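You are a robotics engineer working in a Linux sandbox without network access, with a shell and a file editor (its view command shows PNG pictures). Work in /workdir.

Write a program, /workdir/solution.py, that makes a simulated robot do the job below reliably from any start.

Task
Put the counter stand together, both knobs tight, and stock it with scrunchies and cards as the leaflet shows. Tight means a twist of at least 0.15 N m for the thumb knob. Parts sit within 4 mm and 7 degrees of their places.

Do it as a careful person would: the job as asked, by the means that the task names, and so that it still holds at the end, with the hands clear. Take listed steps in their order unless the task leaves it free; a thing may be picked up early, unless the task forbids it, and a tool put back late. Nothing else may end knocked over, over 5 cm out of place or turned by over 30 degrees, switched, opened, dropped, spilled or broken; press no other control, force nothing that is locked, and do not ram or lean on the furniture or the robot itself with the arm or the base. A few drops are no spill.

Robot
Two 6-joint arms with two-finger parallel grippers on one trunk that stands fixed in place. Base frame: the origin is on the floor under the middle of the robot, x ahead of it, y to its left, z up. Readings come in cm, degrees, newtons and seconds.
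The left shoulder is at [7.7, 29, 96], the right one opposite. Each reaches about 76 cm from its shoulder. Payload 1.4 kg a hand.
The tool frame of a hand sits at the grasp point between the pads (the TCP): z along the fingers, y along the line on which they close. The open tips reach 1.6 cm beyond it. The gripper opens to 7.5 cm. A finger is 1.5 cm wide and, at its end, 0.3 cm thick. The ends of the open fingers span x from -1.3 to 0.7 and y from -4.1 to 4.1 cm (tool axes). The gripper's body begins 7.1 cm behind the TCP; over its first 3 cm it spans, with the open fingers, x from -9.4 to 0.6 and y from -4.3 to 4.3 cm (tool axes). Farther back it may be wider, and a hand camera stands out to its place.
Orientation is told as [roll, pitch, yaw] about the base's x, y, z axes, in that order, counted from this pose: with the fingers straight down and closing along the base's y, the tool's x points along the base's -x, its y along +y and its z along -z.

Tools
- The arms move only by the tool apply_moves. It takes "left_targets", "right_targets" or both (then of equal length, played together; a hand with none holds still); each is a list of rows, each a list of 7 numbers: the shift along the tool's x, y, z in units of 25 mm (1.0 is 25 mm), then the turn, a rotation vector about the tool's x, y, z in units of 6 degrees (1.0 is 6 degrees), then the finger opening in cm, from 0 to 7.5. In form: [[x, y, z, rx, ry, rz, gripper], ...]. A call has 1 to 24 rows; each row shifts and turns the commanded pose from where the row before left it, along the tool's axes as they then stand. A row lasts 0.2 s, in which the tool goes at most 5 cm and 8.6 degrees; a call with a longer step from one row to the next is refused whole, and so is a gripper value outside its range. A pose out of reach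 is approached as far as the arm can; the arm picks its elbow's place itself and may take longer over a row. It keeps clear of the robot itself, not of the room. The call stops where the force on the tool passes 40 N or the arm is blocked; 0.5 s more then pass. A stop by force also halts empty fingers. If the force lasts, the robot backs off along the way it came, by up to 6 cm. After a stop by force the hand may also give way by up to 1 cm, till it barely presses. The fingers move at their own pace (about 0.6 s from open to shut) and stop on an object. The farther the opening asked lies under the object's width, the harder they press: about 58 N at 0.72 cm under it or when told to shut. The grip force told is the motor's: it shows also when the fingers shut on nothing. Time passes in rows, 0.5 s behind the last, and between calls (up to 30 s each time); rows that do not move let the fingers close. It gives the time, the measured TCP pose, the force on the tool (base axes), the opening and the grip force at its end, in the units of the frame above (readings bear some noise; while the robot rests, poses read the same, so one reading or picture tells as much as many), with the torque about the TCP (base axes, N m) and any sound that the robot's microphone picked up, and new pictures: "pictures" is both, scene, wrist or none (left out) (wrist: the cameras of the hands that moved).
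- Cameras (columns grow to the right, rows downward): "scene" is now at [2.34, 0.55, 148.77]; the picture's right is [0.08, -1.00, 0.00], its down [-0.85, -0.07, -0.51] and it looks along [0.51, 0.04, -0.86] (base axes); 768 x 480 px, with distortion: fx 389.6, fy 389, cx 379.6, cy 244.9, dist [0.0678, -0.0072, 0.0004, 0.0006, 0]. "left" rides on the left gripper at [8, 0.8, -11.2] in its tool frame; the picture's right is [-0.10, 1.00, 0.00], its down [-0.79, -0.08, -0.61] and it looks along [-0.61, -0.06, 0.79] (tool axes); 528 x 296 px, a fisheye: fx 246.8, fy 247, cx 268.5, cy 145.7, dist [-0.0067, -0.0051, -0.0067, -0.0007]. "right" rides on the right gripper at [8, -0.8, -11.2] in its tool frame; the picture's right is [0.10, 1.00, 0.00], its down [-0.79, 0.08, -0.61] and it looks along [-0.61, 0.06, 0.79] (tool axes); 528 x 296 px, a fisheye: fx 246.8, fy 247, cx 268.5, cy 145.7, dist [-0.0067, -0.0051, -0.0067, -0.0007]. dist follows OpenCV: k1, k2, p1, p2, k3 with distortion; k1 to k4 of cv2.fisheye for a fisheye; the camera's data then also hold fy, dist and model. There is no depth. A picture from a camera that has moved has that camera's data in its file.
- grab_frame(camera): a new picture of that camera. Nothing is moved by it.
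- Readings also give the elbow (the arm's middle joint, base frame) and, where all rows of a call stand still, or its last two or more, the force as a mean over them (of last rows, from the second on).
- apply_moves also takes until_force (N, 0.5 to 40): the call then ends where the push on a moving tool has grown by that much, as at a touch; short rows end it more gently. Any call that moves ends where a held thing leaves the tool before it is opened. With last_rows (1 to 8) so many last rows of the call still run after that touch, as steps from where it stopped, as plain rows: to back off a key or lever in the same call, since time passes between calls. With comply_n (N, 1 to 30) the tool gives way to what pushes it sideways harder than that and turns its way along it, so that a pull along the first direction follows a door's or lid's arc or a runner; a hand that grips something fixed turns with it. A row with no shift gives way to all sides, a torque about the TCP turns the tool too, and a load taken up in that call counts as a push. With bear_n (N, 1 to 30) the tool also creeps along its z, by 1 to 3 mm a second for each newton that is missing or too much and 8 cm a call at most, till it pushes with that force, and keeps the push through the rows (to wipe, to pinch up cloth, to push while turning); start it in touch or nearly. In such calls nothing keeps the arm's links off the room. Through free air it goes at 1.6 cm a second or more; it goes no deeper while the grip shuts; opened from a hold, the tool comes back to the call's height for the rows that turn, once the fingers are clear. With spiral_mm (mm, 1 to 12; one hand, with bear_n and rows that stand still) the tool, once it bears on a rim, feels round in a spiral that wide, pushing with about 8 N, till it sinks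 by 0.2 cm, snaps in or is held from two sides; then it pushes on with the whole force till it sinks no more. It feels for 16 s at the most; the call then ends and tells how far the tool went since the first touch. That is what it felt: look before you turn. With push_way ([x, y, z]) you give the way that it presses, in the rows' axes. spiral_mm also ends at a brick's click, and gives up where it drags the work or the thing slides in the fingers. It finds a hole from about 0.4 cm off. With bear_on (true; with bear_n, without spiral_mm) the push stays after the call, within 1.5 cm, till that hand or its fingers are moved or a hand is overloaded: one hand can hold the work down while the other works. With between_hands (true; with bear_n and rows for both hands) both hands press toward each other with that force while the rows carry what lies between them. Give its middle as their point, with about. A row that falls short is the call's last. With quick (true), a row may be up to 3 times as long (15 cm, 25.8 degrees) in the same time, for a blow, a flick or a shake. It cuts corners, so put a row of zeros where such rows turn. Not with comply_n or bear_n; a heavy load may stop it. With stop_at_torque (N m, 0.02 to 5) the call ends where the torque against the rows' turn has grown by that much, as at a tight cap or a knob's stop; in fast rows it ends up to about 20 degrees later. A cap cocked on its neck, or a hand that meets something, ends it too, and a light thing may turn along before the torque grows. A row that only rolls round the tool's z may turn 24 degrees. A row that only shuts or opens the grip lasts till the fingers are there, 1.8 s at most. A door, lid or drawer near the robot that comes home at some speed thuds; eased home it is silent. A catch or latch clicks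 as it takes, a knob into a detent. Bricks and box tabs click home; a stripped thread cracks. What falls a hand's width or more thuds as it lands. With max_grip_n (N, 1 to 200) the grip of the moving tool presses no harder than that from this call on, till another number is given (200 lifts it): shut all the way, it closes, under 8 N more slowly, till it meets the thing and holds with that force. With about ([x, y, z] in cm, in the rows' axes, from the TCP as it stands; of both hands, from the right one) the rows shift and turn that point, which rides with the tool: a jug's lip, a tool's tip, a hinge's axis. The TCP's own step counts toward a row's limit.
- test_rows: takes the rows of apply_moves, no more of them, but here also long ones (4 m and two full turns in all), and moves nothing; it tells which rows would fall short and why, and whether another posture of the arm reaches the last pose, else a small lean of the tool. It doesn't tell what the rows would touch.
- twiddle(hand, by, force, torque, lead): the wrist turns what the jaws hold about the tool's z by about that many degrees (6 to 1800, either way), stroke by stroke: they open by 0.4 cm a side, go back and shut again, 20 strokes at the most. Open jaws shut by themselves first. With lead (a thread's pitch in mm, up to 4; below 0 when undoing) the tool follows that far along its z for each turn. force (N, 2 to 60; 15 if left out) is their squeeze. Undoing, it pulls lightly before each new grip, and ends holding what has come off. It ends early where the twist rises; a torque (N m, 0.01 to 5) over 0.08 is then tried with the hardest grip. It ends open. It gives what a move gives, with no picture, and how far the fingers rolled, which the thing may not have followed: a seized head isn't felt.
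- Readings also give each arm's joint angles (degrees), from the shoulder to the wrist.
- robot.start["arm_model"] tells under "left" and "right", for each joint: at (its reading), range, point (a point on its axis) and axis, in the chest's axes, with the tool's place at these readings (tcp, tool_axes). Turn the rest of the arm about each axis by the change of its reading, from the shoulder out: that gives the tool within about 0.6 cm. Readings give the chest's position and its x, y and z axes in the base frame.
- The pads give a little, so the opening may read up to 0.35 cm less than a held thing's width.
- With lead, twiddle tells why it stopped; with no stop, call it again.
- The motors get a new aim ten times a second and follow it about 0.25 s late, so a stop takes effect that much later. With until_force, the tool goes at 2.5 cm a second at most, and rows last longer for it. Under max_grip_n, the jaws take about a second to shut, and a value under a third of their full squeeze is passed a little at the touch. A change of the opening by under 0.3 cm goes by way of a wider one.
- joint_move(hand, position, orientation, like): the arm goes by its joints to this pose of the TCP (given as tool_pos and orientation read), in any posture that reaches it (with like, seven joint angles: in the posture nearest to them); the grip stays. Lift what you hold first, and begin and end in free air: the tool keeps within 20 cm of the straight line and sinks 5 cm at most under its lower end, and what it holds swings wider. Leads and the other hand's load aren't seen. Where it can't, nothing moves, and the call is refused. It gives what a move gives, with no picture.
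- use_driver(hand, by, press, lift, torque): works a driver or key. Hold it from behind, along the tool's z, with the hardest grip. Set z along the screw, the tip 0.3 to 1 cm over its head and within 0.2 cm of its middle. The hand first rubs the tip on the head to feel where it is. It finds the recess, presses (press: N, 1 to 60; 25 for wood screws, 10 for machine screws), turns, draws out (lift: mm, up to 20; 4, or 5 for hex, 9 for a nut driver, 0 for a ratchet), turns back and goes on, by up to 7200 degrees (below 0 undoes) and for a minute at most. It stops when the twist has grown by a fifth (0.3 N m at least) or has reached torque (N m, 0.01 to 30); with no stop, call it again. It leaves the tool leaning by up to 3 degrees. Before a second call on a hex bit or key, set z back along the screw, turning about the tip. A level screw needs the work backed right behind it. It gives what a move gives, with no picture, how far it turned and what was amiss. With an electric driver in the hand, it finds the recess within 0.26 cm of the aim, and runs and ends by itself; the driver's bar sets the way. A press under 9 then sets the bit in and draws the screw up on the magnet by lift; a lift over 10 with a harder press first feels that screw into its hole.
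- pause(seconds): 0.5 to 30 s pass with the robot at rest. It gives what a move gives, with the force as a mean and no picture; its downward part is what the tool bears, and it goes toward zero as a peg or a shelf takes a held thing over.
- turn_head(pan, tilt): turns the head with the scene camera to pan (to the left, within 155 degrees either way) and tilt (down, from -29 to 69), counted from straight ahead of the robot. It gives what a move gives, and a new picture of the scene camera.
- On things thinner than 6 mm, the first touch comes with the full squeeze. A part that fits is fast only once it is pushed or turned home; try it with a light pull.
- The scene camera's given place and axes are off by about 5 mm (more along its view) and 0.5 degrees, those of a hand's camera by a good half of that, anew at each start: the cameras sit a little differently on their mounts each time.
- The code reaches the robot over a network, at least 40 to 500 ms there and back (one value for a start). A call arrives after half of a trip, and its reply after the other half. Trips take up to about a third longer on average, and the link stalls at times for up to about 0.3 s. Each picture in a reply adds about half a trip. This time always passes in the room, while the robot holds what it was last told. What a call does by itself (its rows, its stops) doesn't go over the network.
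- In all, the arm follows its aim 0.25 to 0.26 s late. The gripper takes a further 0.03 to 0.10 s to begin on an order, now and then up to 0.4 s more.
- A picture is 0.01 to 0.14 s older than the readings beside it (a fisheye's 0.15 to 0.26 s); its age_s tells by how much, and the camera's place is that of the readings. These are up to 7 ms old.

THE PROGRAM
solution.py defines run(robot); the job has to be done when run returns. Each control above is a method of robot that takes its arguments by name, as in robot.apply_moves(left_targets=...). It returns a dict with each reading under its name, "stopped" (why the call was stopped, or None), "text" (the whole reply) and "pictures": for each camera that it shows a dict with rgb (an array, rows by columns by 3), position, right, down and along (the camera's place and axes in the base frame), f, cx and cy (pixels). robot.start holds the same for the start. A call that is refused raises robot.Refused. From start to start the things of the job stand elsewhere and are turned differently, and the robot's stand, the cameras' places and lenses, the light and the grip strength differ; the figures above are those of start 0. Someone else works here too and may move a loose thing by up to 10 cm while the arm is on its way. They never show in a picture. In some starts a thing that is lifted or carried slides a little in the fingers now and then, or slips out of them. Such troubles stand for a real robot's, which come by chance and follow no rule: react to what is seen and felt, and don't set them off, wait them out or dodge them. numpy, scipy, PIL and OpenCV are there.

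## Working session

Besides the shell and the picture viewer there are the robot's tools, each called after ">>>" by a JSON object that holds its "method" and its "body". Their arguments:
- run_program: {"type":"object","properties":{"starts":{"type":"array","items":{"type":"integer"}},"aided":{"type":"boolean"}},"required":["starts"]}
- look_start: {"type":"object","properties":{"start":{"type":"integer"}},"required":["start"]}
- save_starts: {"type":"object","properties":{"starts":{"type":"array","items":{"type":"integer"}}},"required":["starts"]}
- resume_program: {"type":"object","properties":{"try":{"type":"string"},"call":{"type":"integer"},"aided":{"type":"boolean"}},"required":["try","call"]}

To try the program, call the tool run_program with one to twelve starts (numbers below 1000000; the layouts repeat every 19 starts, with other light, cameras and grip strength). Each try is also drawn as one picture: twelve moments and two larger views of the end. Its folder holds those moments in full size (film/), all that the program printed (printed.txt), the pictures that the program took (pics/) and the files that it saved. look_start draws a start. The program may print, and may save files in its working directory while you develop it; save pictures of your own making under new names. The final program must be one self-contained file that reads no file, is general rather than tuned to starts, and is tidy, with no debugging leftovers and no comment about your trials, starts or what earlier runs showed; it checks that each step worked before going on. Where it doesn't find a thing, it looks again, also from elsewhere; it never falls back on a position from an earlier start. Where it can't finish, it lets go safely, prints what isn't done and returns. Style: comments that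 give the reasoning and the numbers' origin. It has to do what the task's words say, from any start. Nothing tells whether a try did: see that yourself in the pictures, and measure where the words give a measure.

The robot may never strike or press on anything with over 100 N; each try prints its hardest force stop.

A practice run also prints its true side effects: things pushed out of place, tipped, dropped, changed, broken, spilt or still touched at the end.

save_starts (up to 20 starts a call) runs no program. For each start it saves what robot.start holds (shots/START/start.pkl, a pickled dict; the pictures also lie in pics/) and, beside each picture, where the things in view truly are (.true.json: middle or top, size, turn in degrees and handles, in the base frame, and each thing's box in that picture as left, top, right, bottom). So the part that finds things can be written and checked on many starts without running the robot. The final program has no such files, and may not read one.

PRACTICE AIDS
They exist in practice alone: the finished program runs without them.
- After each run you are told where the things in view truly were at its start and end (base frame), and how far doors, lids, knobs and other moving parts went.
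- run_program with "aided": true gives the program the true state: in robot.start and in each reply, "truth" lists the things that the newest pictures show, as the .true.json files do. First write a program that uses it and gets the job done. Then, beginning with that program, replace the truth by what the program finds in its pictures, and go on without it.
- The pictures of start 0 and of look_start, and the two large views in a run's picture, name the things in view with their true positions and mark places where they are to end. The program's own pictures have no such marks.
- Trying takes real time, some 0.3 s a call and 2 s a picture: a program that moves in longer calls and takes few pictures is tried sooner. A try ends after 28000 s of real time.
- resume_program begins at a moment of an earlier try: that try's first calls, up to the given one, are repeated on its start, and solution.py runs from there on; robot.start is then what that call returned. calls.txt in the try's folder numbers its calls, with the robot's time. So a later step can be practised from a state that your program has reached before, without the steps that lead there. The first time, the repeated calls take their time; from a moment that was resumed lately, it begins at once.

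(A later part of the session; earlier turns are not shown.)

>>> {"method": "run_program", "body": {"starts": [67,74,77,78,79,80,81,82,83,84,85,86], "aided": true}}

```text
start 67: the program ran to its end; ended at 1098 s after 625 calls; force stops 0; side effects: none; picture: runs/048_start67/film.png
truly, at the start (base frame, cm): stand plinth middle [56.3, 2.6, 75.3], turned 85.0 degrees; stand upright middle [31.3, 11.4, 74.8], turned 80.0 degrees; scrunchie post middle [44.1, 21.9, 78.4], turned -100.0 degrees; stand upright middle [39.5, 19.4, 74.8], turned 93.0 degrees; scrunchie post middle [44.1, 14.1, 78.4], turned -119.0 degrees; hook rail middle [41.5, -4.9, 75.3], turned -88.0 degrees; header card middle [53.3, -30.7, 77.6], turned -96.0 degrees; hang card middle [44.3, -34.0, 78.8], turned -96.0 degrees; hang card middle [38.5, -25.0, 78.8], turned -96.0 degrees; hang card middle [37.7, -33.3, 78.8], turned -96.0 degrees; hang card middle [45.1, -25.7, 78.8], turned -96.0 degrees; stand scrunchie middle [67.5, 51.6, 74.7], turned -139.0 degrees; stand scrunchie middle [38.9, 36.6, 74.7], turned 44.0 degrees; stand scrunchie middle [31.2, 51.7, 74.7], turned -85.0 degrees; stand scrunchie middle [54.3, 53.3, 74.7], turned -89.0 degrees; stand scrunchie middle [69.6, 34.1, 74.7], turned -76.0 degrees
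truly, at the end (base frame, cm): stand plinth middle [40.3, 3.6, 75.3], turned -85.0 degrees; stand upright middle [42.1, 15.3, 83.4], turned -175.0 degrees; scrunchie post middle [40.0, -14.1, 79.2], turned 172.0 degrees; stand upright middle [44.1, -7.6, 83.4], turned -175.0 degrees; scrunchie post middle [36.9, 21.0, 79.2], turned 33.0 degrees; hook rail middle [40.3, 3.6, 89.8], turned 95.0 degrees; header card middle [53.3, -30.7, 77.6], turned -96.0 degrees; hang card middle [44.3, -34.0, 78.8], turned -96.0 degrees; hang card middle [38.5, -25.0, 78.8], turned -96.0 degrees; hang card middle [37.7, -33.3, 78.8], turned -96.0 degrees; hang card middle [45.1, -25.7, 78.8], turned -96.0 degrees; stand scrunchie middle [37.1, 21.0, 77.3], turned -164.0 degrees; stand scrunchie middle [37.0, 20.9, 78.7], turned 4.0 degrees; stand scrunchie middle [37.1, 20.9, 80.1], turned -162.0 degrees; stand scrunchie middle [40.2, -14.2, 77.3], turned -142.0 degrees; stand scrunchie middle [40.2, -14.1, 78.7], turned -101.0 degrees
Setback: the white rail slipped out.
Setback: the white rail was missed by the fingers.
Setback: the white rail slipped out.
Setback: the white rail was missed by the fingers.
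Setback: the rail has left its place.
Setback: the white rail was missed by the fingers.
Setback: the left arm stopped on its way: None.
Setback: the white rail was missed by the fingers.
Not done: rail, left pink knob, right pink knob, header, orange card, green card, red card, blue card.

start 74: the program ran to its end; ended at 1898 s after 982 calls; force stops 0; side effects: none; picture: runs/048_start74/film.png
truly, at the start (base frame, cm): stand plinth middle [59.2, 15.3, 75.3], turned -86.0 degrees; stand upright middle [31.1, 34.5, 74.8], turned 70.0 degrees; scrunchie post middle [47.8, 34.9, 78.4], turned -62.0 degrees; stand upright middle [39.5, 25.7, 74.8], turned 85.0 degrees; scrunchie post middle [45.1, 20.1, 78.4], turned -55.0 degrees; hook rail middle [35.7, 2.4, 75.3], turned -140.0 degrees; header card middle [64.2, -19.5, 77.6], turned -92.0 degrees; hang card middle [55.4, -23.4, 78.8], turned -92.0 degrees; hang card middle [49.1, -14.8, 78.8], turned -92.0 degrees; hang card middle [48.8, -23.2, 78.8], turned -92.0 degrees; hang card middle [55.7, -15.0, 78.8], turned -92.0 degrees; stand scrunchie middle [46.6, 61.8, 74.7], turned 77.0 degrees; stand scrunchie middle [34.0, 50.3, 74.7], turned 167.0 degrees; stand scrunchie middle [56.6, 42.4, 74.7], turned 101.0 degrees; stand scrunchie middle [55.7, 57.6, 74.7], turned -167.0 degrees; stand scrunchie middle [71.0, 45.8, 74.7], turned 91.0 degrees
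truly, at the end (base frame, cm): stand plinth middle [38.1, 3.3, 75.3], turned -89.0 degrees; stand upright middle [41.0, -8.1, 83.4], turned -2.0 degrees; scrunchie post middle [36.5, -14.3, 79.2], turned -90.0 degrees; stand upright middle [40.8, 14.9, 83.4], turned -2.0 degrees; scrunchie post middle [36.1, 20.9, 79.2], turned -58.0 degrees; hook rail middle [38.3, 3.4, 90.9], turned -89.0 degrees; header card middle [41.0, 3.3, 94.2], turned -89.0 degrees; hang card middle [36.5, 11.2, 87.9], turned -89.0 degrees; hang card middle [36.7, 6.0, 87.9], turned -90.0 degrees; hang card middle [37.0, 0.8, 87.9], turned -89.0 degrees; hang card middle [36.8, -4.4, 87.9], turned -90.0 degrees; stand scrunchie middle [36.0, 21.0, 77.3], turned 17.0 degrees; stand scrunchie middle [36.3, 20.8, 78.7], turned 93.0 degrees; stand scrunchie middle [36.5, -14.2, 80.1], turned 57.0 degrees; stand scrunchie middle [36.5, -14.0, 77.3], turned 134.0 degrees; stand scrunchie middle [36.7, -14.3, 78.7], turned 43.0 degrees
The left pink knob is tight at 0.30 N m.
The right pink knob is tight at 0.26 N m.
The stand is built and stocked.

start 77: the program ran to its end; ended at 763 s after 406 calls; force stops 0; side effects: none; picture: runs/048_start77/film.png
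truly, at the start (base frame, cm): stand plinth middle [65.7, 3.4, 75.3], turned -88.0 degrees; stand upright middle [36.8, 13.7, 74.8], turned 108.0 degrees; scrunchie post middle [50.6, 20.1, 78.4], turned -70.0 degrees; stand upright middle [43.8, 18.0, 74.8], turned 90.0 degrees; scrunchie post middle [49.4, 10.3, 78.4], turned -94.0 degrees; hook rail middle [43.7, -4.3, 75.3], turned -2.0 degrees; header card middle [63.8, -36.0, 77.6], turned -118.0 degrees; hang card middle [54.2, -35.7, 78.8], turned -118.0 degrees; hang card middle [52.3, -25.2, 78.8], turned -118.0 degrees; hang card middle [48.4, -32.7, 78.8], turned -118.0 degrees; hang card middle [58.1, -28.3, 78.8], turned -118.0 degrees; stand scrunchie middle [50.3, 26.8, 74.7], turned -162.0 degrees; stand scrunchie middle [78.1, 31.4, 74.7], turned -84.0 degrees; stand scrunchie middle [56.9, 43.5, 74.7], turned -158.0 degrees; stand scrunchie middle [62.9, 57.4, 74.7], turned -128.0 degrees; stand scrunchie middle [36.9, 41.4, 74.7], turned -145.0 degrees
truly, at the end (base frame, cm): stand plinth middle [63.1, 3.9, 75.3], turned -83.0 degrees; stand upright middle [64.6, 15.6, 83.4], turned 5.0 degrees; scrunchie post middle [67.2, -13.3, 77.4], turned -84.0 degrees; stand upright middle [67.2, -7.2, 83.4], turned 7.0 degrees; scrunchie post middle [59.4, 21.2, 79.2], turned -73.0 degrees; hook rail middle [47.9, 54.5, 75.3], turned 28.0 degrees; header card middle [63.8, -36.0, 77.6], turned -118.0 degrees; hang card middle [54.2, -35.7, 78.8], turned -118.0 degrees; hang card middle [52.3, -25.2, 78.8], turned -118.0 degrees; hang card middle [48.4, -32.7, 78.8], turned -118.0 degrees; hang card middle [58.1, -28.3, 78.8], turned -118.0 degrees; stand scrunchie middle [35.7, 31.4, 74.7],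 turned -162.0 degrees; stand scrunchie middle [78.1, 31.4, 74.7], turned -84.0 degrees; stand scrunchie middle [56.9, 43.5, 74.7], turned -158.0 degrees; stand scrunchie middle [62.9, 57.4, 74.7], turned -128.0 degrees; stand scrunchie middle [36.9, 41.4, 74.7], turned -145.0 degrees
Setback: the left wood post does not go in.
Setback: the wood post is not where it was.
Setback: the wood post has not stayed in its socket.
Setback: the pink knob is not where it was.
Setback: the wood post is not in its socket.
Setback: the wood post is not in its socket.
Setback: the wood post is not in its socket.
Setback: the wood post is not in its socket.
Not done: left purple scrunchie, right teal scrunchie, left pink scrunchie, right yellow scrunchie, left white scrunchie, right white scrunchie, rail, left pink knob, right pink knob, header, orange card, green card, red card, blue card.

start 78: the program ran to its end; ended at 969 s after 464 calls; force stops 0; side effects: none; picture: runs/048_start78/film.png
truly, at the start (base frame, cm): stand plinth middle [58.5, 2.9, 75.3], turned -91.0 degrees; stand upright middle [34.8, 21.4, 74.8], turned 108.0 degrees; scrunchie post middle [48.4, 18.4, 78.4], turned -80.0 degrees; stand upright middle [42.7, 19.6, 74.8], turned 81.0 degrees; scrunchie post middle [49.3, 8.5, 78.4], turned -81.0 degrees; hook rail middle [43.8, -7.4, 75.3], turned -89.0 degrees; header card middle [56.9, -30.8, 77.6], turned -89.0 degrees; hang card middle [48.4, -35.1, 78.8], turned -89.0 degrees; hang card middle [41.6, -26.9, 78.8], turned -89.0 degrees; hang card middle [41.8, -35.3, 78.8], turned -89.0 degrees; hang card middle [48.2, -26.7, 78.8], turned -89.0 degrees; stand scrunchie middle [56.2, 52.5, 74.7], turned -40.0 degrees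; stand scrunchie middle [38.3, 36.2, 74.7], turned -157.0 degrees; stand scrunchie middle [71.6, 34.3, 74.7], turned -112.0 degrees; stand scrunchie middle [46.5, 48.5, 74.7], turned -1.0 degrees; stand scrunchie middle [73.7, 47.8, 74.7], turned -117.0 degrees
truly, at the end (base frame, cm): stand plinth middle [41.9, 1.7, 75.3], turned -91.0 degrees; stand upright middle [53.6, 11.8, 82.4], turned -2.0 degrees; scrunchie post middle [40.4, 19.3, 79.2], turned -90.0 degrees; stand upright middle [45.0, -9.5, 83.4], turned -1.0 degrees; scrunchie post middle [39.9, -15.9, 79.2], turned -107.0 degrees; hook rail middle [48.3, 2.4, 90.9], turned -116.0 degrees; header card middle [56.9, -30.8, 77.6], turned -89.0 degrees; hang card middle [48.4, -35.1, 78.8], turned -89.0 degrees; hang card middle [41.6, -26.9, 78.8], turned -89.0 degrees; hang card middle [41.8, -35.3, 78.8], turned -89.0 degrees; hang card middle [48.2, -26.7, 78.8], turned -89.0 degrees; stand scrunchie middle [40.4, 19.4, 77.3], turned -87.0 degrees; stand scrunchie middle [40.2, 19.5, 78.7], turned 158.0 degrees; stand scrunchie middle [39.6, -15.7, 80.1], turned -143.0 degrees; stand scrunchie middle [39.8, -15.7, 77.3], turned -63.0 degrees; stand scrunchie middle [40.2, -15.9, 78.7], turned -152.0 degrees
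Setback: the pink knob is not on its stud.
Setback: the left arm does not reach.
Setback: no way to move the white upright.
Setback: no way to move the white upright.
Setback: no way to move the white upright.
Setback: no way to move the white upright.
Not done: left white upright, rail, left pink knob, right pink knob, header, orange card, green card, red card, blue card.

start 79: the program ran to its end; ended at 1687 s after 984 calls; force stops 0; side effects: none; picture: runs/048_start79/film.png
truly, at the start (base frame, cm): stand plinth middle [56.0, 2.4, 75.3], turned -95.0 degrees; stand upright middle [32.3, 23.2, 74.8], turned 78.0 degrees; scrunchie post middle [44.7, 18.7, 78.4], turned -111.0 degrees; stand upright middle [39.0, 19.1, 74.8], turned 96.0 degrees; scrunchie post middle [45.0, 10.7, 78.4], turned -70.0 degrees; hook rail middle [38.2, -5.1, 75.3], turned -88.0 degrees; header card middle [58.6, -28.5, 77.6], turned -90.0 degrees; hang card middle [50.0, -32.7, 78.8], turned -90.0 degrees; hang card middle [43.4, -24.3, 78.8], turned -90.0 degrees; hang card middle [43.4, -32.7, 78.8], turned -90.0 degrees; hang card middle [50.0, -24.3, 78.8], turned -90.0 degrees; stand scrunchie middle [44.6, 43.5, 74.7], turned -29.0 degrees; stand scrunchie middle [50.6, 54.4, 74.7], turned 131.0 degrees; stand scrunchie middle [56.1, 37.4, 74.7], turned 177.0 degrees; stand scrunchie middle [29.7, 42.1, 74.7], turned 87.0 degrees; stand scrunchie middle [78.3, 32.1, 74.7], turned -22.0 degrees
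truly, at the end (base frame, cm): stand plinth middle [41.6, 2.4, 75.3], turned -89.0 degrees; stand upright middle [44.7, -9.1, 83.4], turned -1.0 degrees; scrunchie post middle [39.4, 19.9, 79.2], turned -105.0 degrees; stand upright middle [44.1, 13.9, 83.4], turned -1.0 degrees; scrunchie post middle [40.3, -15.3, 79.2], turned -85.0 degrees; hook rail middle [41.7, 2.4, 90.9], turned -89.0 degrees; header card middle [44.5, 2.4, 94.2], turned -89.0 degrees; hang card middle [39.9, 10.2, 87.9], turned -89.0 degrees; hang card middle [40.3, 5.0, 87.9], turned -89.0 degrees; hang card middle [40.2, -0.2, 87.9], turned -89.0 degrees; hang card middle [40.3, -5.4, 87.9], turned -89.0 degrees; stand scrunchie middle [39.3, 19.9, 77.3], turned -90.0 degrees; stand scrunchie middle [39.4, 19.7, 78.7], turned 73.0 degrees; stand scrunchie middle [40.5, -15.3, 80.1], turned 127.0 degrees; stand scrunchie middle [40.0, -15.2, 77.3], turned 13.0 degrees; stand scrunchie middle [40.6, -15.4, 78.7], turned -33.0 degrees
The left pink knob is tight at 0.27 N m.
The right pink knob is tight at 0.33 N m.
The stand is built and stocked.

start 80: the program ran to its end; ended at 1702 s after 955 calls; force stops 0; side effects: none; picture: runs/048_start80/film.png
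truly, at the start (base frame, cm): stand plinth middle [54.0, 4.5, 75.3], turned -93.0 degrees; stand upright middle [25.3, 19.3, 74.8], turned 73.0 degrees; scrunchie post middle [43.8, 23.8, 78.4], turned -94.0 degrees; stand upright middle [31.9, 22.5, 74.8], turned 92.0 degrees; scrunchie post middle [43.1, 16.4, 78.4], turned -73.0 degrees; hook rail middle [32.2, -5.5, 75.3], turned -124.0 degrees; header card middle [59.5, -29.1, 77.6], turned -75.0 degrees; hang card middle [52.2, -35.4, 78.8], turned -75.0 degrees; hang card middle [43.7, -29.0, 78.8], turned -75.0 degrees; hang card middle [45.8, -37.1, 78.8], turned -75.0 degrees; hang card middle [50.1, -27.3, 78.8], turned -75.0 degrees; stand scrunchie middle [63.7, 54.0, 74.7], turned -54.0 degrees; stand scrunchie middle [53.0, 43.1, 74.7], turned 10.0 degrees; stand scrunchie middle [43.6, 35.5, 74.7], turned -14.0 degrees; stand scrunchie middle [27.4, 49.1, 74.7], turned -57.0 degrees; stand scrunchie middle [55.0, 33.5, 74.7], turned -137.0 degrees
truly, at the end (base frame, cm): stand plinth middle [41.1, 1.9, 75.3], turned -92.0 degrees; stand upright middle [43.5, -9.7, 83.4], turned -5.0 degrees; scrunchie post middle [39.9, 19.5, 79.2], turned -104.0 degrees; stand upright middle [44.3, 13.3, 83.4], turned -5.0 degrees; scrunchie post middle [38.7, -15.6, 79.2], turned -105.0 degrees; hook rail middle [41.3, 1.9, 90.9], turned -92.0 degrees; header card middle [43.8, 1.8, 94.2], turned -92.0 degrees; hang card middle [40.0, 9.8, 87.9], turned -92.0 degrees; hang card middle [39.8, 4.6, 87.9], turned -92.0 degrees; hang card middle [39.8, -0.6, 87.9], turned -92.0 degrees; hang card middle [39.5, -5.8, 87.9], turned -93.0 degrees; stand scrunchie middle [39.7, 19.5, 77.3], turned -99.0 degrees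; stand scrunchie middle [40.2, 19.3, 78.7], turned -35.0 degrees; stand scrunchie middle [38.8, -15.6, 80.1], turned -62.0 degrees; stand scrunchie middle [38.7, -15.7, 77.3], turned -164.0 degrees; stand scrunchie middle [38.9, -15.7, 78.7], turned -170.0 degrees
The left pink knob is tight at 0.31 N m.
The right pink knob is tight at 0.31 N m.
The stand is built and stocked.

start 81: the program ran to its end; ended at 1865 s after 1095 calls; force stops 0; side effects: none; picture: runs/048_start81/film.png
truly, at the start (base frame, cm): stand plinth middle [54.2, 4.9, 75.3], turned -96.0 degrees; stand upright middle [23.2, 12.3, 74.8], turned 87.0 degrees; scrunchie post middle [36.8, 21.1, 78.4], turned -127.0 degrees; stand upright middle [31.8, 16.1, 74.8], turned 88.0 degrees; scrunchie post middle [39.7, 12.5, 78.4], turned -90.0 degrees; hook rail middle [36.4, -8.3, 75.3], turned -78.0 degrees; header card middle [61.6, -34.2, 77.6], turned -99.0 degrees; hang card middle [52.4, -37.0, 78.8], turned -99.0 degrees; hang card middle [47.3, -27.6, 78.8], turned -99.0 degrees; hang card middle [45.9, -35.9, 78.8], turned -99.0 degrees; hang card middle [53.8, -28.7, 78.8], turned -99.0 degrees; stand scrunchie middle [62.7, 32.2, 74.7], turned -117.0 degrees; stand scrunchie middle [32.1, 33.9, 74.7], turned -12.0 degrees; stand scrunchie middle [52.0, 35.0, 74.7], turned 167.0 degrees; stand scrunchie middle [39.7, 52.5, 74.7], turned -103.0 degrees; stand scrunchie middle [57.8, 53.4, 74.7], turned -43.0 degrees
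truly, at the end (base frame, cm): stand plinth middle [40.1, 1.3, 75.3], turned -94.0 degrees; stand upright middle [43.7, 12.6, 83.4], turned -7.0 degrees; scrunchie post middle [39.6, 19.0, 79.2], turned -120.0 degrees; stand upright middle [42.1, -10.4, 83.4], turned -7.0 degrees; scrunchie post middle [37.0, -16.1, 79.2], turned -106.0 degrees; hook rail middle [40.2, 1.4, 90.9], turned -94.0 degrees; header card middle [42.9, 1.1, 94.2], turned -94.0 degrees; hang card middle [39.3, 9.3, 87.9], turned -94.0 degrees; hang card middle [39.0, 4.1, 87.9], turned -94.0 degrees; hang card middle [38.5, -1.1, 87.9], turned -94.0 degrees; hang card middle [38.4, -6.3, 87.9], turned -94.0 degrees; stand scrunchie middle [39.7, 18.8, 77.3], turned -135.0 degrees; stand scrunchie middle [39.5, 18.9, 78.7], turned -75.0 degrees; stand scrunchie middle [36.9, -15.8, 80.1], turned 119.0 degrees; stand scrunchie middle [37.2, -16.2, 77.3], turned -166.0 degrees; stand scrunchie middle [37.2, -16.0, 78.7], turned -106.0 degrees
Setback: the purple scrunchie is not where it was.
Setback: the left pink knob does not take the thread.
The left pink knob is tight at 0.32 N m.
The right pink knob is tight at 0.26 N m.
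The stand is built and stocked.

start 82: the program ran to its end; ended at 2171 s after 1133 calls; force stops 0; side effects: none; picture: runs/048_start82/film.png
truly, at the start (base frame, cm): stand plinth middle [53.3, 9.9, 75.3], turned -89.0 degrees; stand upright middle [31.1, 28.4, 74.8], turned 75.0 degrees; scrunchie post middle [43.4, 25.2, 78.4], turned -92.0 degrees; stand upright middle [38.4, 29.0, 74.8], turned 97.0 degrees; scrunchie post middle [39.5, 15.4, 78.4], turned -98.0 degrees; hook rail middle [39.3, -1.0, 75.3], turned -85.0 degrees; header card middle [61.0, -26.9, 77.6], turned -83.0 degrees; hang card middle [52.9, -32.1, 78.8], turned -83.0 degrees; hang card middle [45.4, -24.5, 78.8], turned -83.0 degrees; hang card middle [46.3, -32.8, 78.8], turned -83.0 degrees; hang card middle [51.9, -23.7, 78.8], turned -83.0 degrees; stand scrunchie middle [54.4, 40.1, 74.7], turned -156.0 degrees; stand scrunchie middle [30.2, 42.7, 74.7], turned 144.0 degrees; stand scrunchie middle [49.5, 53.8, 74.7], turned 90.0 degrees; stand scrunchie middle [30.4, 52.6, 74.7], turned -149.0 degrees; stand scrunchie middle [65.2, 47.5, 74.7], turned -175.0 degrees
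truly, at the end (base frame, cm): stand plinth middle [39.3, 4.4, 75.3], turned -89.0 degrees; stand upright middle [42.3, -7.1, 83.4], turned -2.0 degrees; scrunchie post middle [37.8, -13.2, 79.2], turned -25.0 degrees; stand upright middle [41.9, 15.9, 83.4], turned -1.0 degrees; scrunchie post middle [37.2, 21.9, 79.2], turned -85.0 degrees; hook rail middle [39.5, 4.5, 90.9], turned -89.0 degrees; header card middle [42.0, 4.5, 94.2], turned -89.0 degrees; hang card middle [37.9, 12.3, 87.9], turned -90.0 degrees; hang card middle [37.9, 7.0, 87.9], turned -92.0 degrees; hang card middle [38.4, 1.9, 87.9], turned -89.0 degrees; hang card middle [38.1, -3.3, 87.9], turned -89.0 degrees; stand scrunchie middle [37.0, 22.0, 77.3], turned 159.0 degrees; stand scrunchie middle [37.1, 22.1, 78.7], turned 55.0 degrees; stand scrunchie middle [37.4, 21.9, 80.1], turned 30.0 degrees; stand scrunchie middle [37.6, -12.9, 77.3], turned 136.0 degrees; stand scrunchie middle [37.7, -13.2, 78.7], turned 141.0 degrees
Setback: the right wood post does not go in.
Setback: no part found for the right wood post.
Setback: the wood post is not in its socket.
Setback: the wood post is not in its socket.
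Setback: the right wood post does not go in.
The left pink knob is tight at 0.27 N m.
The right pink knob is tight at 0.28 N m.
Setback: the red card does not hang square.
The stand is built and stocked.

start 83: the program ran to its end; ended at 1839 s after 1130 calls; force stops 0; side effects: none; picture: runs/048_start83/film.png
truly, at the start (base frame, cm): stand plinth middle [64.0, -0.6, 75.3], turned -83.0 degrees; stand upright middle [37.7, 11.5, 74.8], turned 95.0 degrees; scrunchie post middle [53.1, 4.8, 78.4], turned -126.0 degrees; stand upright middle [42.5, 13.7, 74.8], turned 93.0 degrees; scrunchie post middle [48.5, 10.4, 78.4], turned -111.0 degrees; hook rail middle [45.1, -10.1, 75.3], turned -91.0 degrees; header card middle [65.6, -33.4, 77.6], turned -91.0 degrees; hang card middle [56.9, -37.4, 78.8], turned -91.0 degrees; hang card middle [50.4, -28.9, 78.8], turned -91.0 degrees; hang card middle [50.3, -37.3, 78.8], turned -91.0 degrees; hang card middle [57.0, -29.0, 78.8], turned -91.0 degrees; stand scrunchie middle [45.7, 37.8, 74.7], turned -81.0 degrees; stand scrunchie middle [40.3, 28.7, 74.7], turned 80.0 degrees; stand scrunchie middle [67.6, 37.2, 74.7], turned 36.0 degrees; stand scrunchie middle [39.1, 46.9, 74.7], turned 151.0 degrees; stand scrunchie middle [54.0, 47.2, 74.7], turned 134.0 degrees
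truly, at the end (base frame, cm): stand plinth middle [38.9, 1.7, 75.3], turned -86.0 degrees; stand upright middle [40.9, 13.4, 83.4], turned 1.0 degrees; scrunchie post middle [38.4, -16.0, 79.2], turned -137.0 degrees; stand upright middle [42.5, -9.6, 83.4], turned 1.0 degrees; scrunchie post middle [35.8, 19.1, 79.2], turned -139.0 degrees; hook rail middle [39.1, 1.7, 90.9], turned -86.0 degrees; header card middle [41.6, 1.8, 94.2], turned -86.0 degrees; hang card middle [37.0, 9.4, 87.9], turned -86.0 degrees; hang card middle [37.8, 4.2, 87.9], turned -86.0 degrees; hang card middle [37.8, -1.0, 87.9], turned -86.0 degrees; hang card middle [38.5, -6.1, 87.9], turned -86.0 degrees; stand scrunchie middle [35.8, 19.1, 77.3], turned -139.0 degrees; stand scrunchie middle [36.1, 19.2, 78.7], turned 51.0 degrees; stand scrunchie middle [38.4, -16.0, 80.1], turned 8.0 degrees; stand scrunchie middle [38.6, -16.2, 77.3], turned 93.0 degrees; stand scrunchie middle [38.5, -16.0, 78.7], turned 92.0 degrees
Setback: the left wood post does not go in.
Setback: the left wood post does not go in.
The left pink knob is tight at 0.29 N m.
The right pink knob is tight at 0.37 N m.
The stand is built and stocked.

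start 84: the program ran to its end; ended at 2010 s after 1143 calls; force stops 0; side effects: none; picture: runs/048_start84/film.png
truly, at the start (base frame, cm): stand plinth middle [51.8, -1.0, 75.3], turned -84.0 degrees; stand upright middle [23.3, 12.6, 74.8], turned 91.0 degrees; scrunchie post middle [39.6, 16.7, 78.4], turned -109.0 degrees; stand upright middle [32.9, 13.8, 74.8], turned 96.0 degrees; scrunchie post middle [41.6, 10.0, 78.4], turned -92.0 degrees; hook rail middle [33.3, -10.0, 75.3], turned -90.0 degrees; header card middle [49.6, -36.9, 77.6], turned -103.0 degrees; hang card middle [40.3, -39.1, 78.8], turned -103.0 degrees; hang card middle [35.7, -29.4, 78.8], turned -103.0 degrees; hang card middle [33.8, -37.6, 78.8], turned -103.0 degrees; hang card middle [42.1, -30.9, 78.8], turned -103.0 degrees; stand scrunchie middle [50.5, 44.7, 74.7], turned -4.0 degrees; stand scrunchie middle [29.6, 28.0, 74.7], turned 32.0 degrees; stand scrunchie middle [62.7, 29.0, 74.7], turned 112.0 degrees; stand scrunchie middle [36.1, 47.6, 74.7], turned 64.0 degrees; stand scrunchie middle [67.5, 39.9, 74.7], turned -25.0 degrees
truly, at the end (base frame, cm): stand plinth middle [39.6, 1.9, 75.3], turned -85.0 degrees; stand upright middle [41.3, 13.6, 83.4], turned 3.0 degrees; scrunchie post middle [39.4, -15.8, 79.2], turned 172.0 degrees; stand upright middle [43.4, -9.3, 83.4], turned -88.0 degrees; scrunchie post middle [36.2, 19.3, 79.2], turned -70.0 degrees; hook rail middle [39.7, 2.0, 90.9], turned -85.0 degrees; header card middle [42.5, 2.2, 94.2], turned -85.0 degrees; hang card middle [37.5, 9.7, 87.9], turned -85.0 degrees; hang card middle [38.2, 4.5, 87.9], turned -85.0 degrees; hang card middle [38.5, -0.7, 87.9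], turned -85.0 degrees; hang card middle [39.1, -5.9, 87.9], turned -85.0 degrees; stand scrunchie middle [35.9, 19.3, 77.3], turned -59.0 degrees; stand scrunchie middle [36.1, 19.1, 78.7], turned 23.0 degrees; stand scrunchie middle [39.1, -15.6, 80.1], turned 86.0 degrees; stand scrunchie middle [39.4, -15.9, 77.3], turned 11.0 degrees; stand scrunchie middle [39.3, -15.7, 78.7], turned -65.0 degrees
Setback: the left wood post does not go in.
Setback: the left arm does not reach.
The left pink knob is tight at 0.28 N m.
The right pink knob is tight at 0.29 N m.
The stand is built and stocked.

start 85: the program ran to its end; ended at 1971 s after 1030 calls; force stops 0; side effects: none; picture: runs/048_start85/film.png
truly, at the start (base frame, cm): stand plinth middle [63.6, 3.1, 75.3], turned -86.0 degrees; stand upright middle [35.7, 24.4, 74.8], turned 93.0 degrees; scrunchie post middle [60.1, 28.0, 78.4], turned -127.0 degrees; stand upright middle [40.4, 21.6, 74.8], turned 97.0 degrees; scrunchie post middle [49.5, 18.3, 78.4], turned -97.0 degrees; hook rail middle [45.5, -5.1, 75.3], turned -69.0 degrees; header card middle [63.6, -28.5, 77.6], turned -90.0 degrees; hang card middle [55.0, -32.7, 78.8], turned -90.0 degrees; hang card middle [48.4, -24.3, 78.8], turned -90.0 degrees; hang card middle [48.4, -32.7, 78.8], turned -90.0 degrees; hang card middle [55.0, -24.3, 78.8], turned -90.0 degrees; stand scrunchie middle [71.4, 43.7, 74.7], turned -120.0 degrees; stand scrunchie middle [40.5, 38.4, 74.7], turned -174.0 degrees; stand scrunchie middle [65.1, 33.7, 74.7], turned -88.0 degrees; stand scrunchie middle [45.7, 52.0, 74.7], turned -106.0 degrees; stand scrunchie middle [61.6, 49.2, 74.7], turned -63.0 degrees
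truly, at the end (base frame, cm): stand plinth middle [40.1, 2.8, 75.3], turned -86.0 degrees; stand upright middle [42.1, 14.4, 83.4], turned 1.0 degrees; scrunchie post middle [39.5, -14.9, 79.2], turned -155.0 degrees; stand upright middle [43.7, -8.5, 83.4], turned 92.0 degrees; scrunchie post middle [37.1, 20.2, 79.2], turned -96.0 degrees; hook rail middle [40.2, 2.9, 90.9], turned -86.0 degrees; header card middle [42.9, 3.0, 94.2], turned -87.0 degrees; hang card middle [38.1, 10.6, 87.9], turned -86.0 degrees; hang card middle [38.7, 5.4, 87.9], turned -86.0 degrees; hang card middle [39.2, 0.2, 87.9], turned -86.0 degrees; hang card middle [39.2, -5.0, 87.9], turned -86.0 degrees; stand scrunchie middle [37.2, 20.2, 77.3], turned -150.0 degrees; stand scrunchie middle [37.1, 20.2, 78.7], turned 129.0 degrees; stand scrunchie middle [39.3, -14.8, 80.1], turned -115.0 degrees; stand scrunchie middle [39.6, -14.8, 77.3], turned -165.0 degrees; stand scrunchie middle [39.8, -15.0, 78.7], turned -98.0 degrees
Setback: the white upright slipped out.
The left pink knob is tight at 0.26 N m.
The right pink knob is tight at 0.34 N m.
The stand is built and stocked.

start 86: the program ran to its end; ended at 852 s after 476 calls; force stops 0; side effects: none; picture: runs/048_start86/film.png
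truly, at the start (base frame, cm): stand plinth middle [56.3, 2.5, 75.3], turned 85.0 degrees; stand upright middle [31.4, 11.3, 74.8], turned 80.0 degrees; scrunchie post middle [44.1, 21.8, 78.4], turned -100.0 degrees; stand upright middle [39.5, 19.4, 74.8], turned 92.0 degrees; scrunchie post middle [44.1, 14.1, 78.4], turned -119.0 degrees; hook rail middle [41.5, -5.0, 75.3], turned -88.0 degrees; header card middle [53.3, -30.7, 77.6], turned -96.0 degrees; hang card middle [44.2, -34.0, 78.8], turned -96.0 degrees; hang card middle [38.5, -25.0, 78.8], turned -96.0 degrees; hang card middle [37.7, -33.4, 78.8], turned -96.0 degrees; hang card middle [45.1, -25.7, 78.8], turned -96.0 degrees; stand scrunchie middle [67.6, 51.6, 74.7], turned -139.0 degrees; stand scrunchie middle [38.9, 36.6, 74.7], turned 44.0 degrees; stand scrunchie middle [31.2, 51.7, 74.7], turned -85.0 degrees; stand scrunchie middle [54.3, 53.3, 74.7], turned -89.0 degrees; stand scrunchie middle [69.6, 34.1, 74.7], turned -76.0 degrees
truly, at the end (base frame, cm): stand plinth middle [41.4, 2.7, 75.3], turned -88.0 degrees; stand upright middle [44.2, 14.5, 83.4], turned -178.0 degrees; scrunchie post middle [40.3, -15.0, 79.2], turned 96.0 degrees; stand upright middle [44.7, -8.6, 83.4], turned -178.0 degrees; scrunchie post middle [38.6, 20.3, 79.2], turned 35.0 degrees; hook rail middle [40.7, 10.3, 83.3], turned -78.0 degrees; header card middle [53.3, -30.7, 77.6], turned -96.0 degrees; hang card middle [44.2, -34.0, 78.8], turned -96.0 degrees; hang card middle [38.5, -25.0, 78.8], turned -96.0 degrees; hang card middle [37.7, -33.4, 78.8], turned -96.0 degrees; hang card middle [45.1, -25.7, 78.8], turned -96.0 degrees; stand scrunchie middle [39.0, 20.3, 77.3], turned -167.0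 degrees; stand scrunchie middle [39.0, 20.3, 78.7], turned 2.0 degrees; stand scrunchie middle [38.8, 20.2, 80.1], turned -174.0 degrees; stand scrunchie middle [40.2, -14.8, 77.3], turned -147.0 degrees; stand scrunchie middle [40.6, -14.9, 78.7], turned -104.0 degrees
Setback: the white rail has not stayed on the uprights.
Setback: no way to move the white rail.
Setback: no way to move the white rail.
Setback: no way to move the white rail.
Setback: no way to move the white rail.
Not done: rail, left pink knob, right pink knob, header, orange card, green card, red card, blue card.
```

```bash
cd /workdir/dev; ls; wc -l p*.py; cat p40_world.py
```

```text
D
E
a_.py
ba.py
ba1.0.pkl
ba2.2.pkl
ba4.pkl
build.py
cal13.pkl
calls.py
cand.py
e1.py
e10.py
e11.py
e12.py
e13.py
e14.py
e15.py
e2.py
e3.py
e4.py
e5.py
e6.py
e7.py
e8.py
e9.py
ed.py
ends.py
fr.py
heads.py
knobs.py
lab.py
layouts.pkl
lint.py
old_parts.py
p10_geom.py
p20_vision.py
p30_parts.py
p40_world.py
p50_arm.py
p60_rig.py
p70_hands.py
p80_job.py
probe_base.py
rings.py
s1.py
s2.py
sheet.py
show.py
sim.py
t_cal.py
t_cal2.py
t_cal3.py
t_cards.py
t_green.py
t_held.py
t_l2.py
t_lying.py
t_peck.py
t_peck2.py
t_present.py
t_rail.py
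t_shots.py
t_slid.py
t_st.py
t_survey.py
t_tip.py
tail_dev.py
    89 p10_geom.py
   370 p20_vision.py
    85 p30_parts.py
   277 p40_world.py
   427 p50_arm.py
   208 p60_rig.py
   233 p70_hands.py
   715 p80_job.py
    65 probe_base.py
  2469 total
# ---------------------------------------------------------------- what is where
# One Kalman filter holds the poses of all things together with the errors of the arms
# and cameras. Every outline that is fitted in any picture improves them all, so the
# arms calibrate themselves, and two cameras on one part give its pose in depth too.

class Filter:
    def __init__(self):
        self.nodes = []
        self.doubt = np.zeros((240, 240))

    def enrol(self, node, doubt):
        """Gives a node six places in the state, and returns them."""
        slot = slice(6 * len(self.nodes), 6 * len(self.nodes) + 6)
        self.nodes.append((node, slot))
        self.doubt[slot, slot] = doubt
        return slot

    def observe(self, view, node, shape, cover, rough=0.0, jolt=None, strays=()):
        """Fits the node's shape in the view and, if it is there, learns from that.

        `jolt` is the covariance of a move that the node may have made unnoticed, and `strays` are
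        poses farther off that it may have got into. Either is believed only if it matches clearly better.
        """
        view.at, guess = view.camera.at, node.at
        rates = node.rates() - twist_map(inv(view.at) @ guess) @ view.camera.rates()
        # Blur and shading shift a whole outline by some tenths of a millimetre, and swell it
        # by as much, which looks like being nearer.
        size, eye = norm(np.ptp(shape.corners(), axis=0)), np.r_[(inv(guess) @ view.at)[:3, 3], 0, 0, 0]
        bias = 0.001 * norm(eye) + rough / 3
        doubt = (rates @ self.doubt @ rates.T + spread(bias, 1.5 * bias / size / DEG)
                 + np.outer(eye, eye) * (0.004 * norm(eye) / size) ** 2)
        fit = Fit(view, shape, guess, doubt, cover, rough)
        if jolt is not None and fit.due > 5 and (strays or not fit.good):
            jolt = jolt + sum(np.outer(way, way) / len(strays) for way in (twist_to(guess, at) for at in strays))
            other = Fit(view, shape, guess, doubt + jolt, cover, rough, strays)
            better = other.match > fit.match + 0.15 or other.match > max(fit.match, 0.85) and other.score > 1.04 * fit.score + 4
            if other.good and (better or not strays or fit.surprise > 30):
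                fit, doubt = other, doubt + jolt
                node.loosen(jolt)
        if fit.good:
            gain = self.doubt @ rates.T @ fit.stiffness
            self.doubt -= gain @ (doubt - fit.doubt) @ gain.T
            self.doubt = (self.doubt + self.doubt.T) / 2
            for each, slot in self.nodes:
                each.nudge(gain[slot] @ twist_to(guess, fit.at))
            view.at = view.camera.at
        return fit


class Node:
    """A frame of uncertain pose `local` on a parent frame, or in the room."""

    def __init__(self, belief, parent, local, doubt):
        self.belief, self.parent, self.local = belief, parent, local
        self.slot = belief.enrol(self, doubt)

    @property
    def at(self):
        return self.parent.at @ self.local if self.parent else self.local

    def rates(self):
        """The frame's twist for a unit change of each number of the state."""
        out = twist_map(self.local) @ self.parent.rates() if self.parent else np.zeros((6, len(self.belief.doubt)))
        out[:, self.slot] += np.eye(6)
        return out

    def nudge(self, twist):
        self.local = moved(self.local, twist)

    def loosen(self, doubt, keep=1.0):
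        self.belief.doubt[self.slot] *= keep
        self.belief.doubt[:, self.slot] *= keep
        self.belief.doubt[self.slot, self.slot] += doubt

    def attach(self, parent, local, doubt):
        self.parent, self.local = parent, local
        self.loosen(doubt, keep=0.0)


class Numbers:
    """Six plain unknowns of the filter."""

    def __init__(self, belief, values, deviations):
        self.values = np.array(values, float)
        self.slot = belief.enrol(self, np.diag(np.square(deviations)))

    def nudge(self, change):
        self.values += change


def level_spread(at, cm, degrees, up=0.02, tilt=0.1):
    """Covariance for a pose that may slide and turn on a level surface."""
    axes = twist_map(pose(axes=at[:3, :3]))
    return axes @ spread((cm, cm, up), (tilt, tilt, degrees)) @ axes.T


class Thing(Node):
    """A part. Its state is "lost", "loose" (on the table or in the rack), "held" or "home"."""

    def __init__(self, belief, kind, colour):
        super().__init__(belief, None, np.eye(4), spread(0, 0))
        self.kind, self.colour, self.state, self.fallen = kind, colour, "lost", False
        draw, self.rests = KINDS[kind]
        self.coloured, self.plain = draw(colour), draw("foreign")
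        self.middle = self.shape.solids[0][1].min(0) + np.ptp(self.shape.solids[0][1], axis=0) / 2
        self.rough = 0.2 if kind == "scrunchie" else 0.0
        self.round = kind in ("post", "scrunchie", "knob")
        skin = np.r_[self.shape.corners(), self.shape.pieces[:, 0]]
        self.skin = skin[np.unique(np.rint(skin / 1.5), axis=0, return_index=True)[1]]

    def __str__(self):
        return f"{self.colour} {self.kind}"

    @property
    def shape(self):
        """A card that lies flat may mirror the light, and then it looks white."""
        return self.plain if self.kind == "card" and not self.parent else self.coloured

    @property
    def centre(self):
        return put(self.at, self.middle)

    def sliding(self, at, cm, degrees, up=0.02, tilt=0.1):
        """level_spread about the thing's middle; a round thing's spin does not matter."""
        back = twist_map(shift(*-self.middle))
        doubt = back @ level_spread(at, cm, degrees, up, tilt) @ back.T
        if self.round:
            doubt[5] = doubt[:, 5] = 0
        return doubt + spread(0, 0)

    def jolt(self, cm, degrees):
        """Covariance of a move that the thing is free to make."""
        if self.state == "held":  # it slides and swings in the plane of the pads
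            doubt = twist_map(self.local) @ spread((cm, 0.02, cm), (0.3, degrees, 0.3)) @ twist_map(self.local).T
        elif self.parent and self.kind != "rail":  # the rail stays level as the uprights sway under it
            doubt = spread(cm / 2, degrees)
        else:
            return self.sliding(self.at, cm, degrees)
        if self.round:
            doubt[5] = doubt[:, 5] = 0
        return doubt + spread(0, 0)

    def strays(self):
        """Poses that a fit would not find by itself. What has slid along its sides still matches with them."""
        lying = not self.parent and self.at[2, 2] < 0.5
        if self.kind in ("upright", "post", "card") and lying or (self.kind, self.state) == ("upright", "held"):
            return [self.at @ shift(z=cm) for cm in np.arange(-self.middle[2], self.middle[2], 0.45)]
        if self.state == "held":
            return [shift(z=-cm) @ self.at for cm in np.arange(0.45, 3, 0.45)]
        if self.kind == "card" and self.parent and self.parent.kind == "rail":  # its hole lets it twist by 56 degrees
            return [self.at @ turn(EZ, twist) for twist in range(-56, 57, 14)]
        return []


class Plan:
    """A view laid flat on the table, CELL cm to a cell, to search for things from scratch."""

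    CELL = 0.4
    GRID = np.dstack(np.meshgrid(np.arange(12, 88, CELL), np.arange(-76, 86, CELL)))

    def __init__(self, view, cover, table, level=TABLE):
        self.view, self.cover, self.level = view, cover, level
        self.on_table = table.gap(np.insert(self.GRID, 2, level, 2).reshape(-1, 3)).reshape(self.GRID.shape[:2]) < -1.5
        self.unknown = view.hidden.copy()
        coarse = np.dstack(np.meshgrid(*(np.arange(0.5, n, 2) for n in view.hidden.shape[::-1])))
        eye = view.at[:3, 3]
        ground = view.on_level(coarse, level + 0.3)
        covered = np.zeros(coarse.shape[:2], np.uint8)
        rays = unit(ground - eye)
        for planes, corners in cover.solids:
            towards = unit(corners.mean(0) - eye)
            near = rays @ towards >= (unit(corners - eye) @ towards).min()
            covered[near] |= Shape(solids=[(planes, corners)]).entry(eye, ground[near]) < 1
        self.unknown |= cv2.dilate(cv2.resize(covered, self.unknown.shape[::-1]), disc(1))
        self.levels = {}

    def flat(self, image, height):
        if height not in self.levels:
            self.levels[height] = self.view.project(np.insert(self.GRID, 2, self.level + height, 2))
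        # The top of a tall thing may show in front of a thing that is already known.
        unsure = np.maximum(0.35, 0.8 * image * (height > 3))
        return sample(np.where(self.unknown, unsure, image), self.levels[height])

    def candidates(self, thing, lying, count):
        """Poses at which the thing's footprint is of its colour and the rim round it is not."""
        corners = put(lying, thing.shape.solids[0][1])
        middle, top = put(lying, thing.middle) * (1, 1, 0), corners[:, 2].max()
        # What shows the colour at all heights of the thing is its footprint, free of parallax.
        image = self.view.colour("foreign" if thing.kind == "card" else thing.colour)
        if thing.kind == "rack":  # the cards hide much of its wood
            image = (image + 1 - self.view.colour("table")) / 2
        heights = ((0.4, 0.6) if thing.kind in ("scrunchie", "knob") else (0.6, 1.0) if thing.colour == "white"
                   else (0.18, 0.5, 0.85))
        print_ = np.min([self.flat(image, round(top * part, 1)) for part in heights], 0)
        radius = int(norm((corners - middle)[:, :2]).max() / self.CELL) + 5
        yaws = [0] if thing.round and lying[2, 2] > 0.5 else range(-90, 90, 5)
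        scores = []
        for yaw in yaws:
            outline = put(turn(EZ, yaw), corners - middle)[:, :2] / self.CELL + radius
            inner = np.zeros((2 * radius + 1,) * 2, np.float32)
            cv2.fillConvexPoly(inner, cv2.convexHull(np.rint(outline * 16).astype(np.int32)), 1, shift=4)
            rim = cv2.dilate(inner, disc(3)) - cv2.dilate(inner, disc(1))
            if thing.rough:  # a ring: its hole counts as rim
                cv2.circle(inner, (radius, radius), 3, 0, -1)
                cv2.circle(rim, (radius, radius), 2, 4, -1)
            inner = cv2.GaussianBlur(inner, (3, 3), 0) ** 4
            scores.append(cv2.filter2D(print_, -1, inner / inner.sum() - rim / rim.sum()))
        best = np.max(scores, 0) * self.on_table
        for _ in range(count):
            cell = np.unravel_index(best.argmax(), best.shape)
            if best[cell] < (0.4 if thing.kind == "card" else 0.28):
                return
            yaw = yaws[np.argmax([score[cell] for score in scores])]
            for flip in (0,) if len(yaws) == 1 or thing.kind == "rack" else (0, 180):
                yield best[cell], shift(*self.GRID[cell], self.level) @ turn(EZ, yaw + flip) @ shift(*-middle) @ lying
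            best[norm(self.GRID - self.GRID[cell]) < radius * self.CELL / 2] = 0

    def find(self, thing):
        """The best fit of the thing anywhere on the table, or None."""
        found = []
        for rank, lying in enumerate(thing.rests if thing.fallen else thing.rests[:1]):
            for score, guess in self.candidates(thing, lying, 4):
                doubt = thing.sliding(guess, 0.6, 2, tilt=6 if thing.fallen else 0.1)
                fit = Fit(self.view, thing.shape, guess, doubt, self.cover, thing.rough)
                if fit.match > 0.5 and fit.due > 5 and self.cover.gap(put(fit.at, [thing.middle]))[0] > 0:
                    found.append((score + fit.match + 0.3 * (end_evidence(self.view, thing, fit.at) - rank), fit))
        return max(found, key=lambda pair: pair[0])[1] if found else None


def end_evidence(view, thing, at):
    """How much the marks that tell a thing's ends apart speak for this pose, from 0 to 1."""
    def look(image, points):
        return sample(image, view.project(put(at, points))[None])[0]

    if thing.kind == "upright":  # the stud is darker than what lies beside it
        light = look(view.light, [(0, y, z) for y in (0, -0.9, 0.9) for z in (15.9, 16.3, 16.7)])
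        return np.clip((light[3:].mean() - light[:3].mean()) / 0.3, 0, 1)
    if thing.kind == "rail":
        return np.mean([look(view.colour(label), [(-1.1, y + dy, RAIL_TOP) for dy in (-0.6, 0, 0.6)]).max()
                        for label, y in HOOKS.items()])
    if thing.kind == "card":  # so are the two hair ties
        light = look(view.light, [(0, y, z + dz) for dz in (0, -0.7, 0.7) for y in (-1.2, 1.2) for z in (2.5, 4.0)])
        return np.clip((light[4:].mean() - light[:4].mean()) / 0.2, 0, 1)
    if thing.kind == "plinth":
        return look(view.colour("dark"), [(x, side * y, PLINTH_TOP) for x, y in (SQUARE_SOCKET, ROUND_SOCKET)
                                          for side in (-1, 1)]).mean()
    return 0.0


def largest_patch(mask):
    _, labels, stats, _ = cv2.connectedComponentsWithStats(mask.astype(np.uint8))
    return labels == 1 + stats[1:, 4].argmax() if len(stats) > 1 else labels > 0


def find_table(view):
    """The space over the table top, and the wall that runs close along its left edge."""
    green = cv2.morphologyEx((view.colour("table") > 0.7).astype(np.uint8), cv2.MORPH_OPEN, disc(2))
    green &= largest_patch(cv2.dilate(green, disc(15)))  # things may cut the green in two
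    points = view.on_level(np.argwhere(green)[::3, ::-1], TABLE)
    bounds = {yaw: np.percentile(put(turn(EZ, -yaw), points), [0.2, 99.8], axis=0).T for yaw in range(-12, 13)}
    yaw = min(bounds, key=lambda yaw: np.ptp(bounds[yaw][0]))
    xs, ys = bounds[yaw][0] - (0, 4), bounds[yaw][1]  # the strip along the back wall is out of reach anyway
    return [box(None, *sides, (0, 200)).placed(turn(EZ, yaw)) for sides in ((xs, ys), ((-50, 150), (ys[1], 200)))]


def find_leaflet(view, table):
    """A solid round the leaflet: the widest pale patch on the table, leaning back from its foot."""
    plan = Plan(view, Shape(), table)
    pale = (view.light > view.table_light - 0.1) & (norm(view.chroma - np.float32((0.21, 0.06))) < 0.11)
    pale = cv2.morphologyEx((plan.flat(pale.astype(np.float32), 0) > 0.5).astype(np.uint8), cv2.MORPH_CLOSE, disc(2))
    points = plan.GRID[largest_patch(pale * plan.on_table)]
    foot = cv2.convexHull(points[points[:, 0] < points[:, 0].min() + 12].astype(np.float32))[:, 0]
    foot = cv2.approxPolyDP(foot, 0.5, True)[:, 0]
    # It is 28 cm high and leans back by more than 12 cm.
    return solid(None, [(x + back, y, TABLE + up) for x, y in foot for back, up in ((0, 0), (12, 28), (20, 0))])
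```

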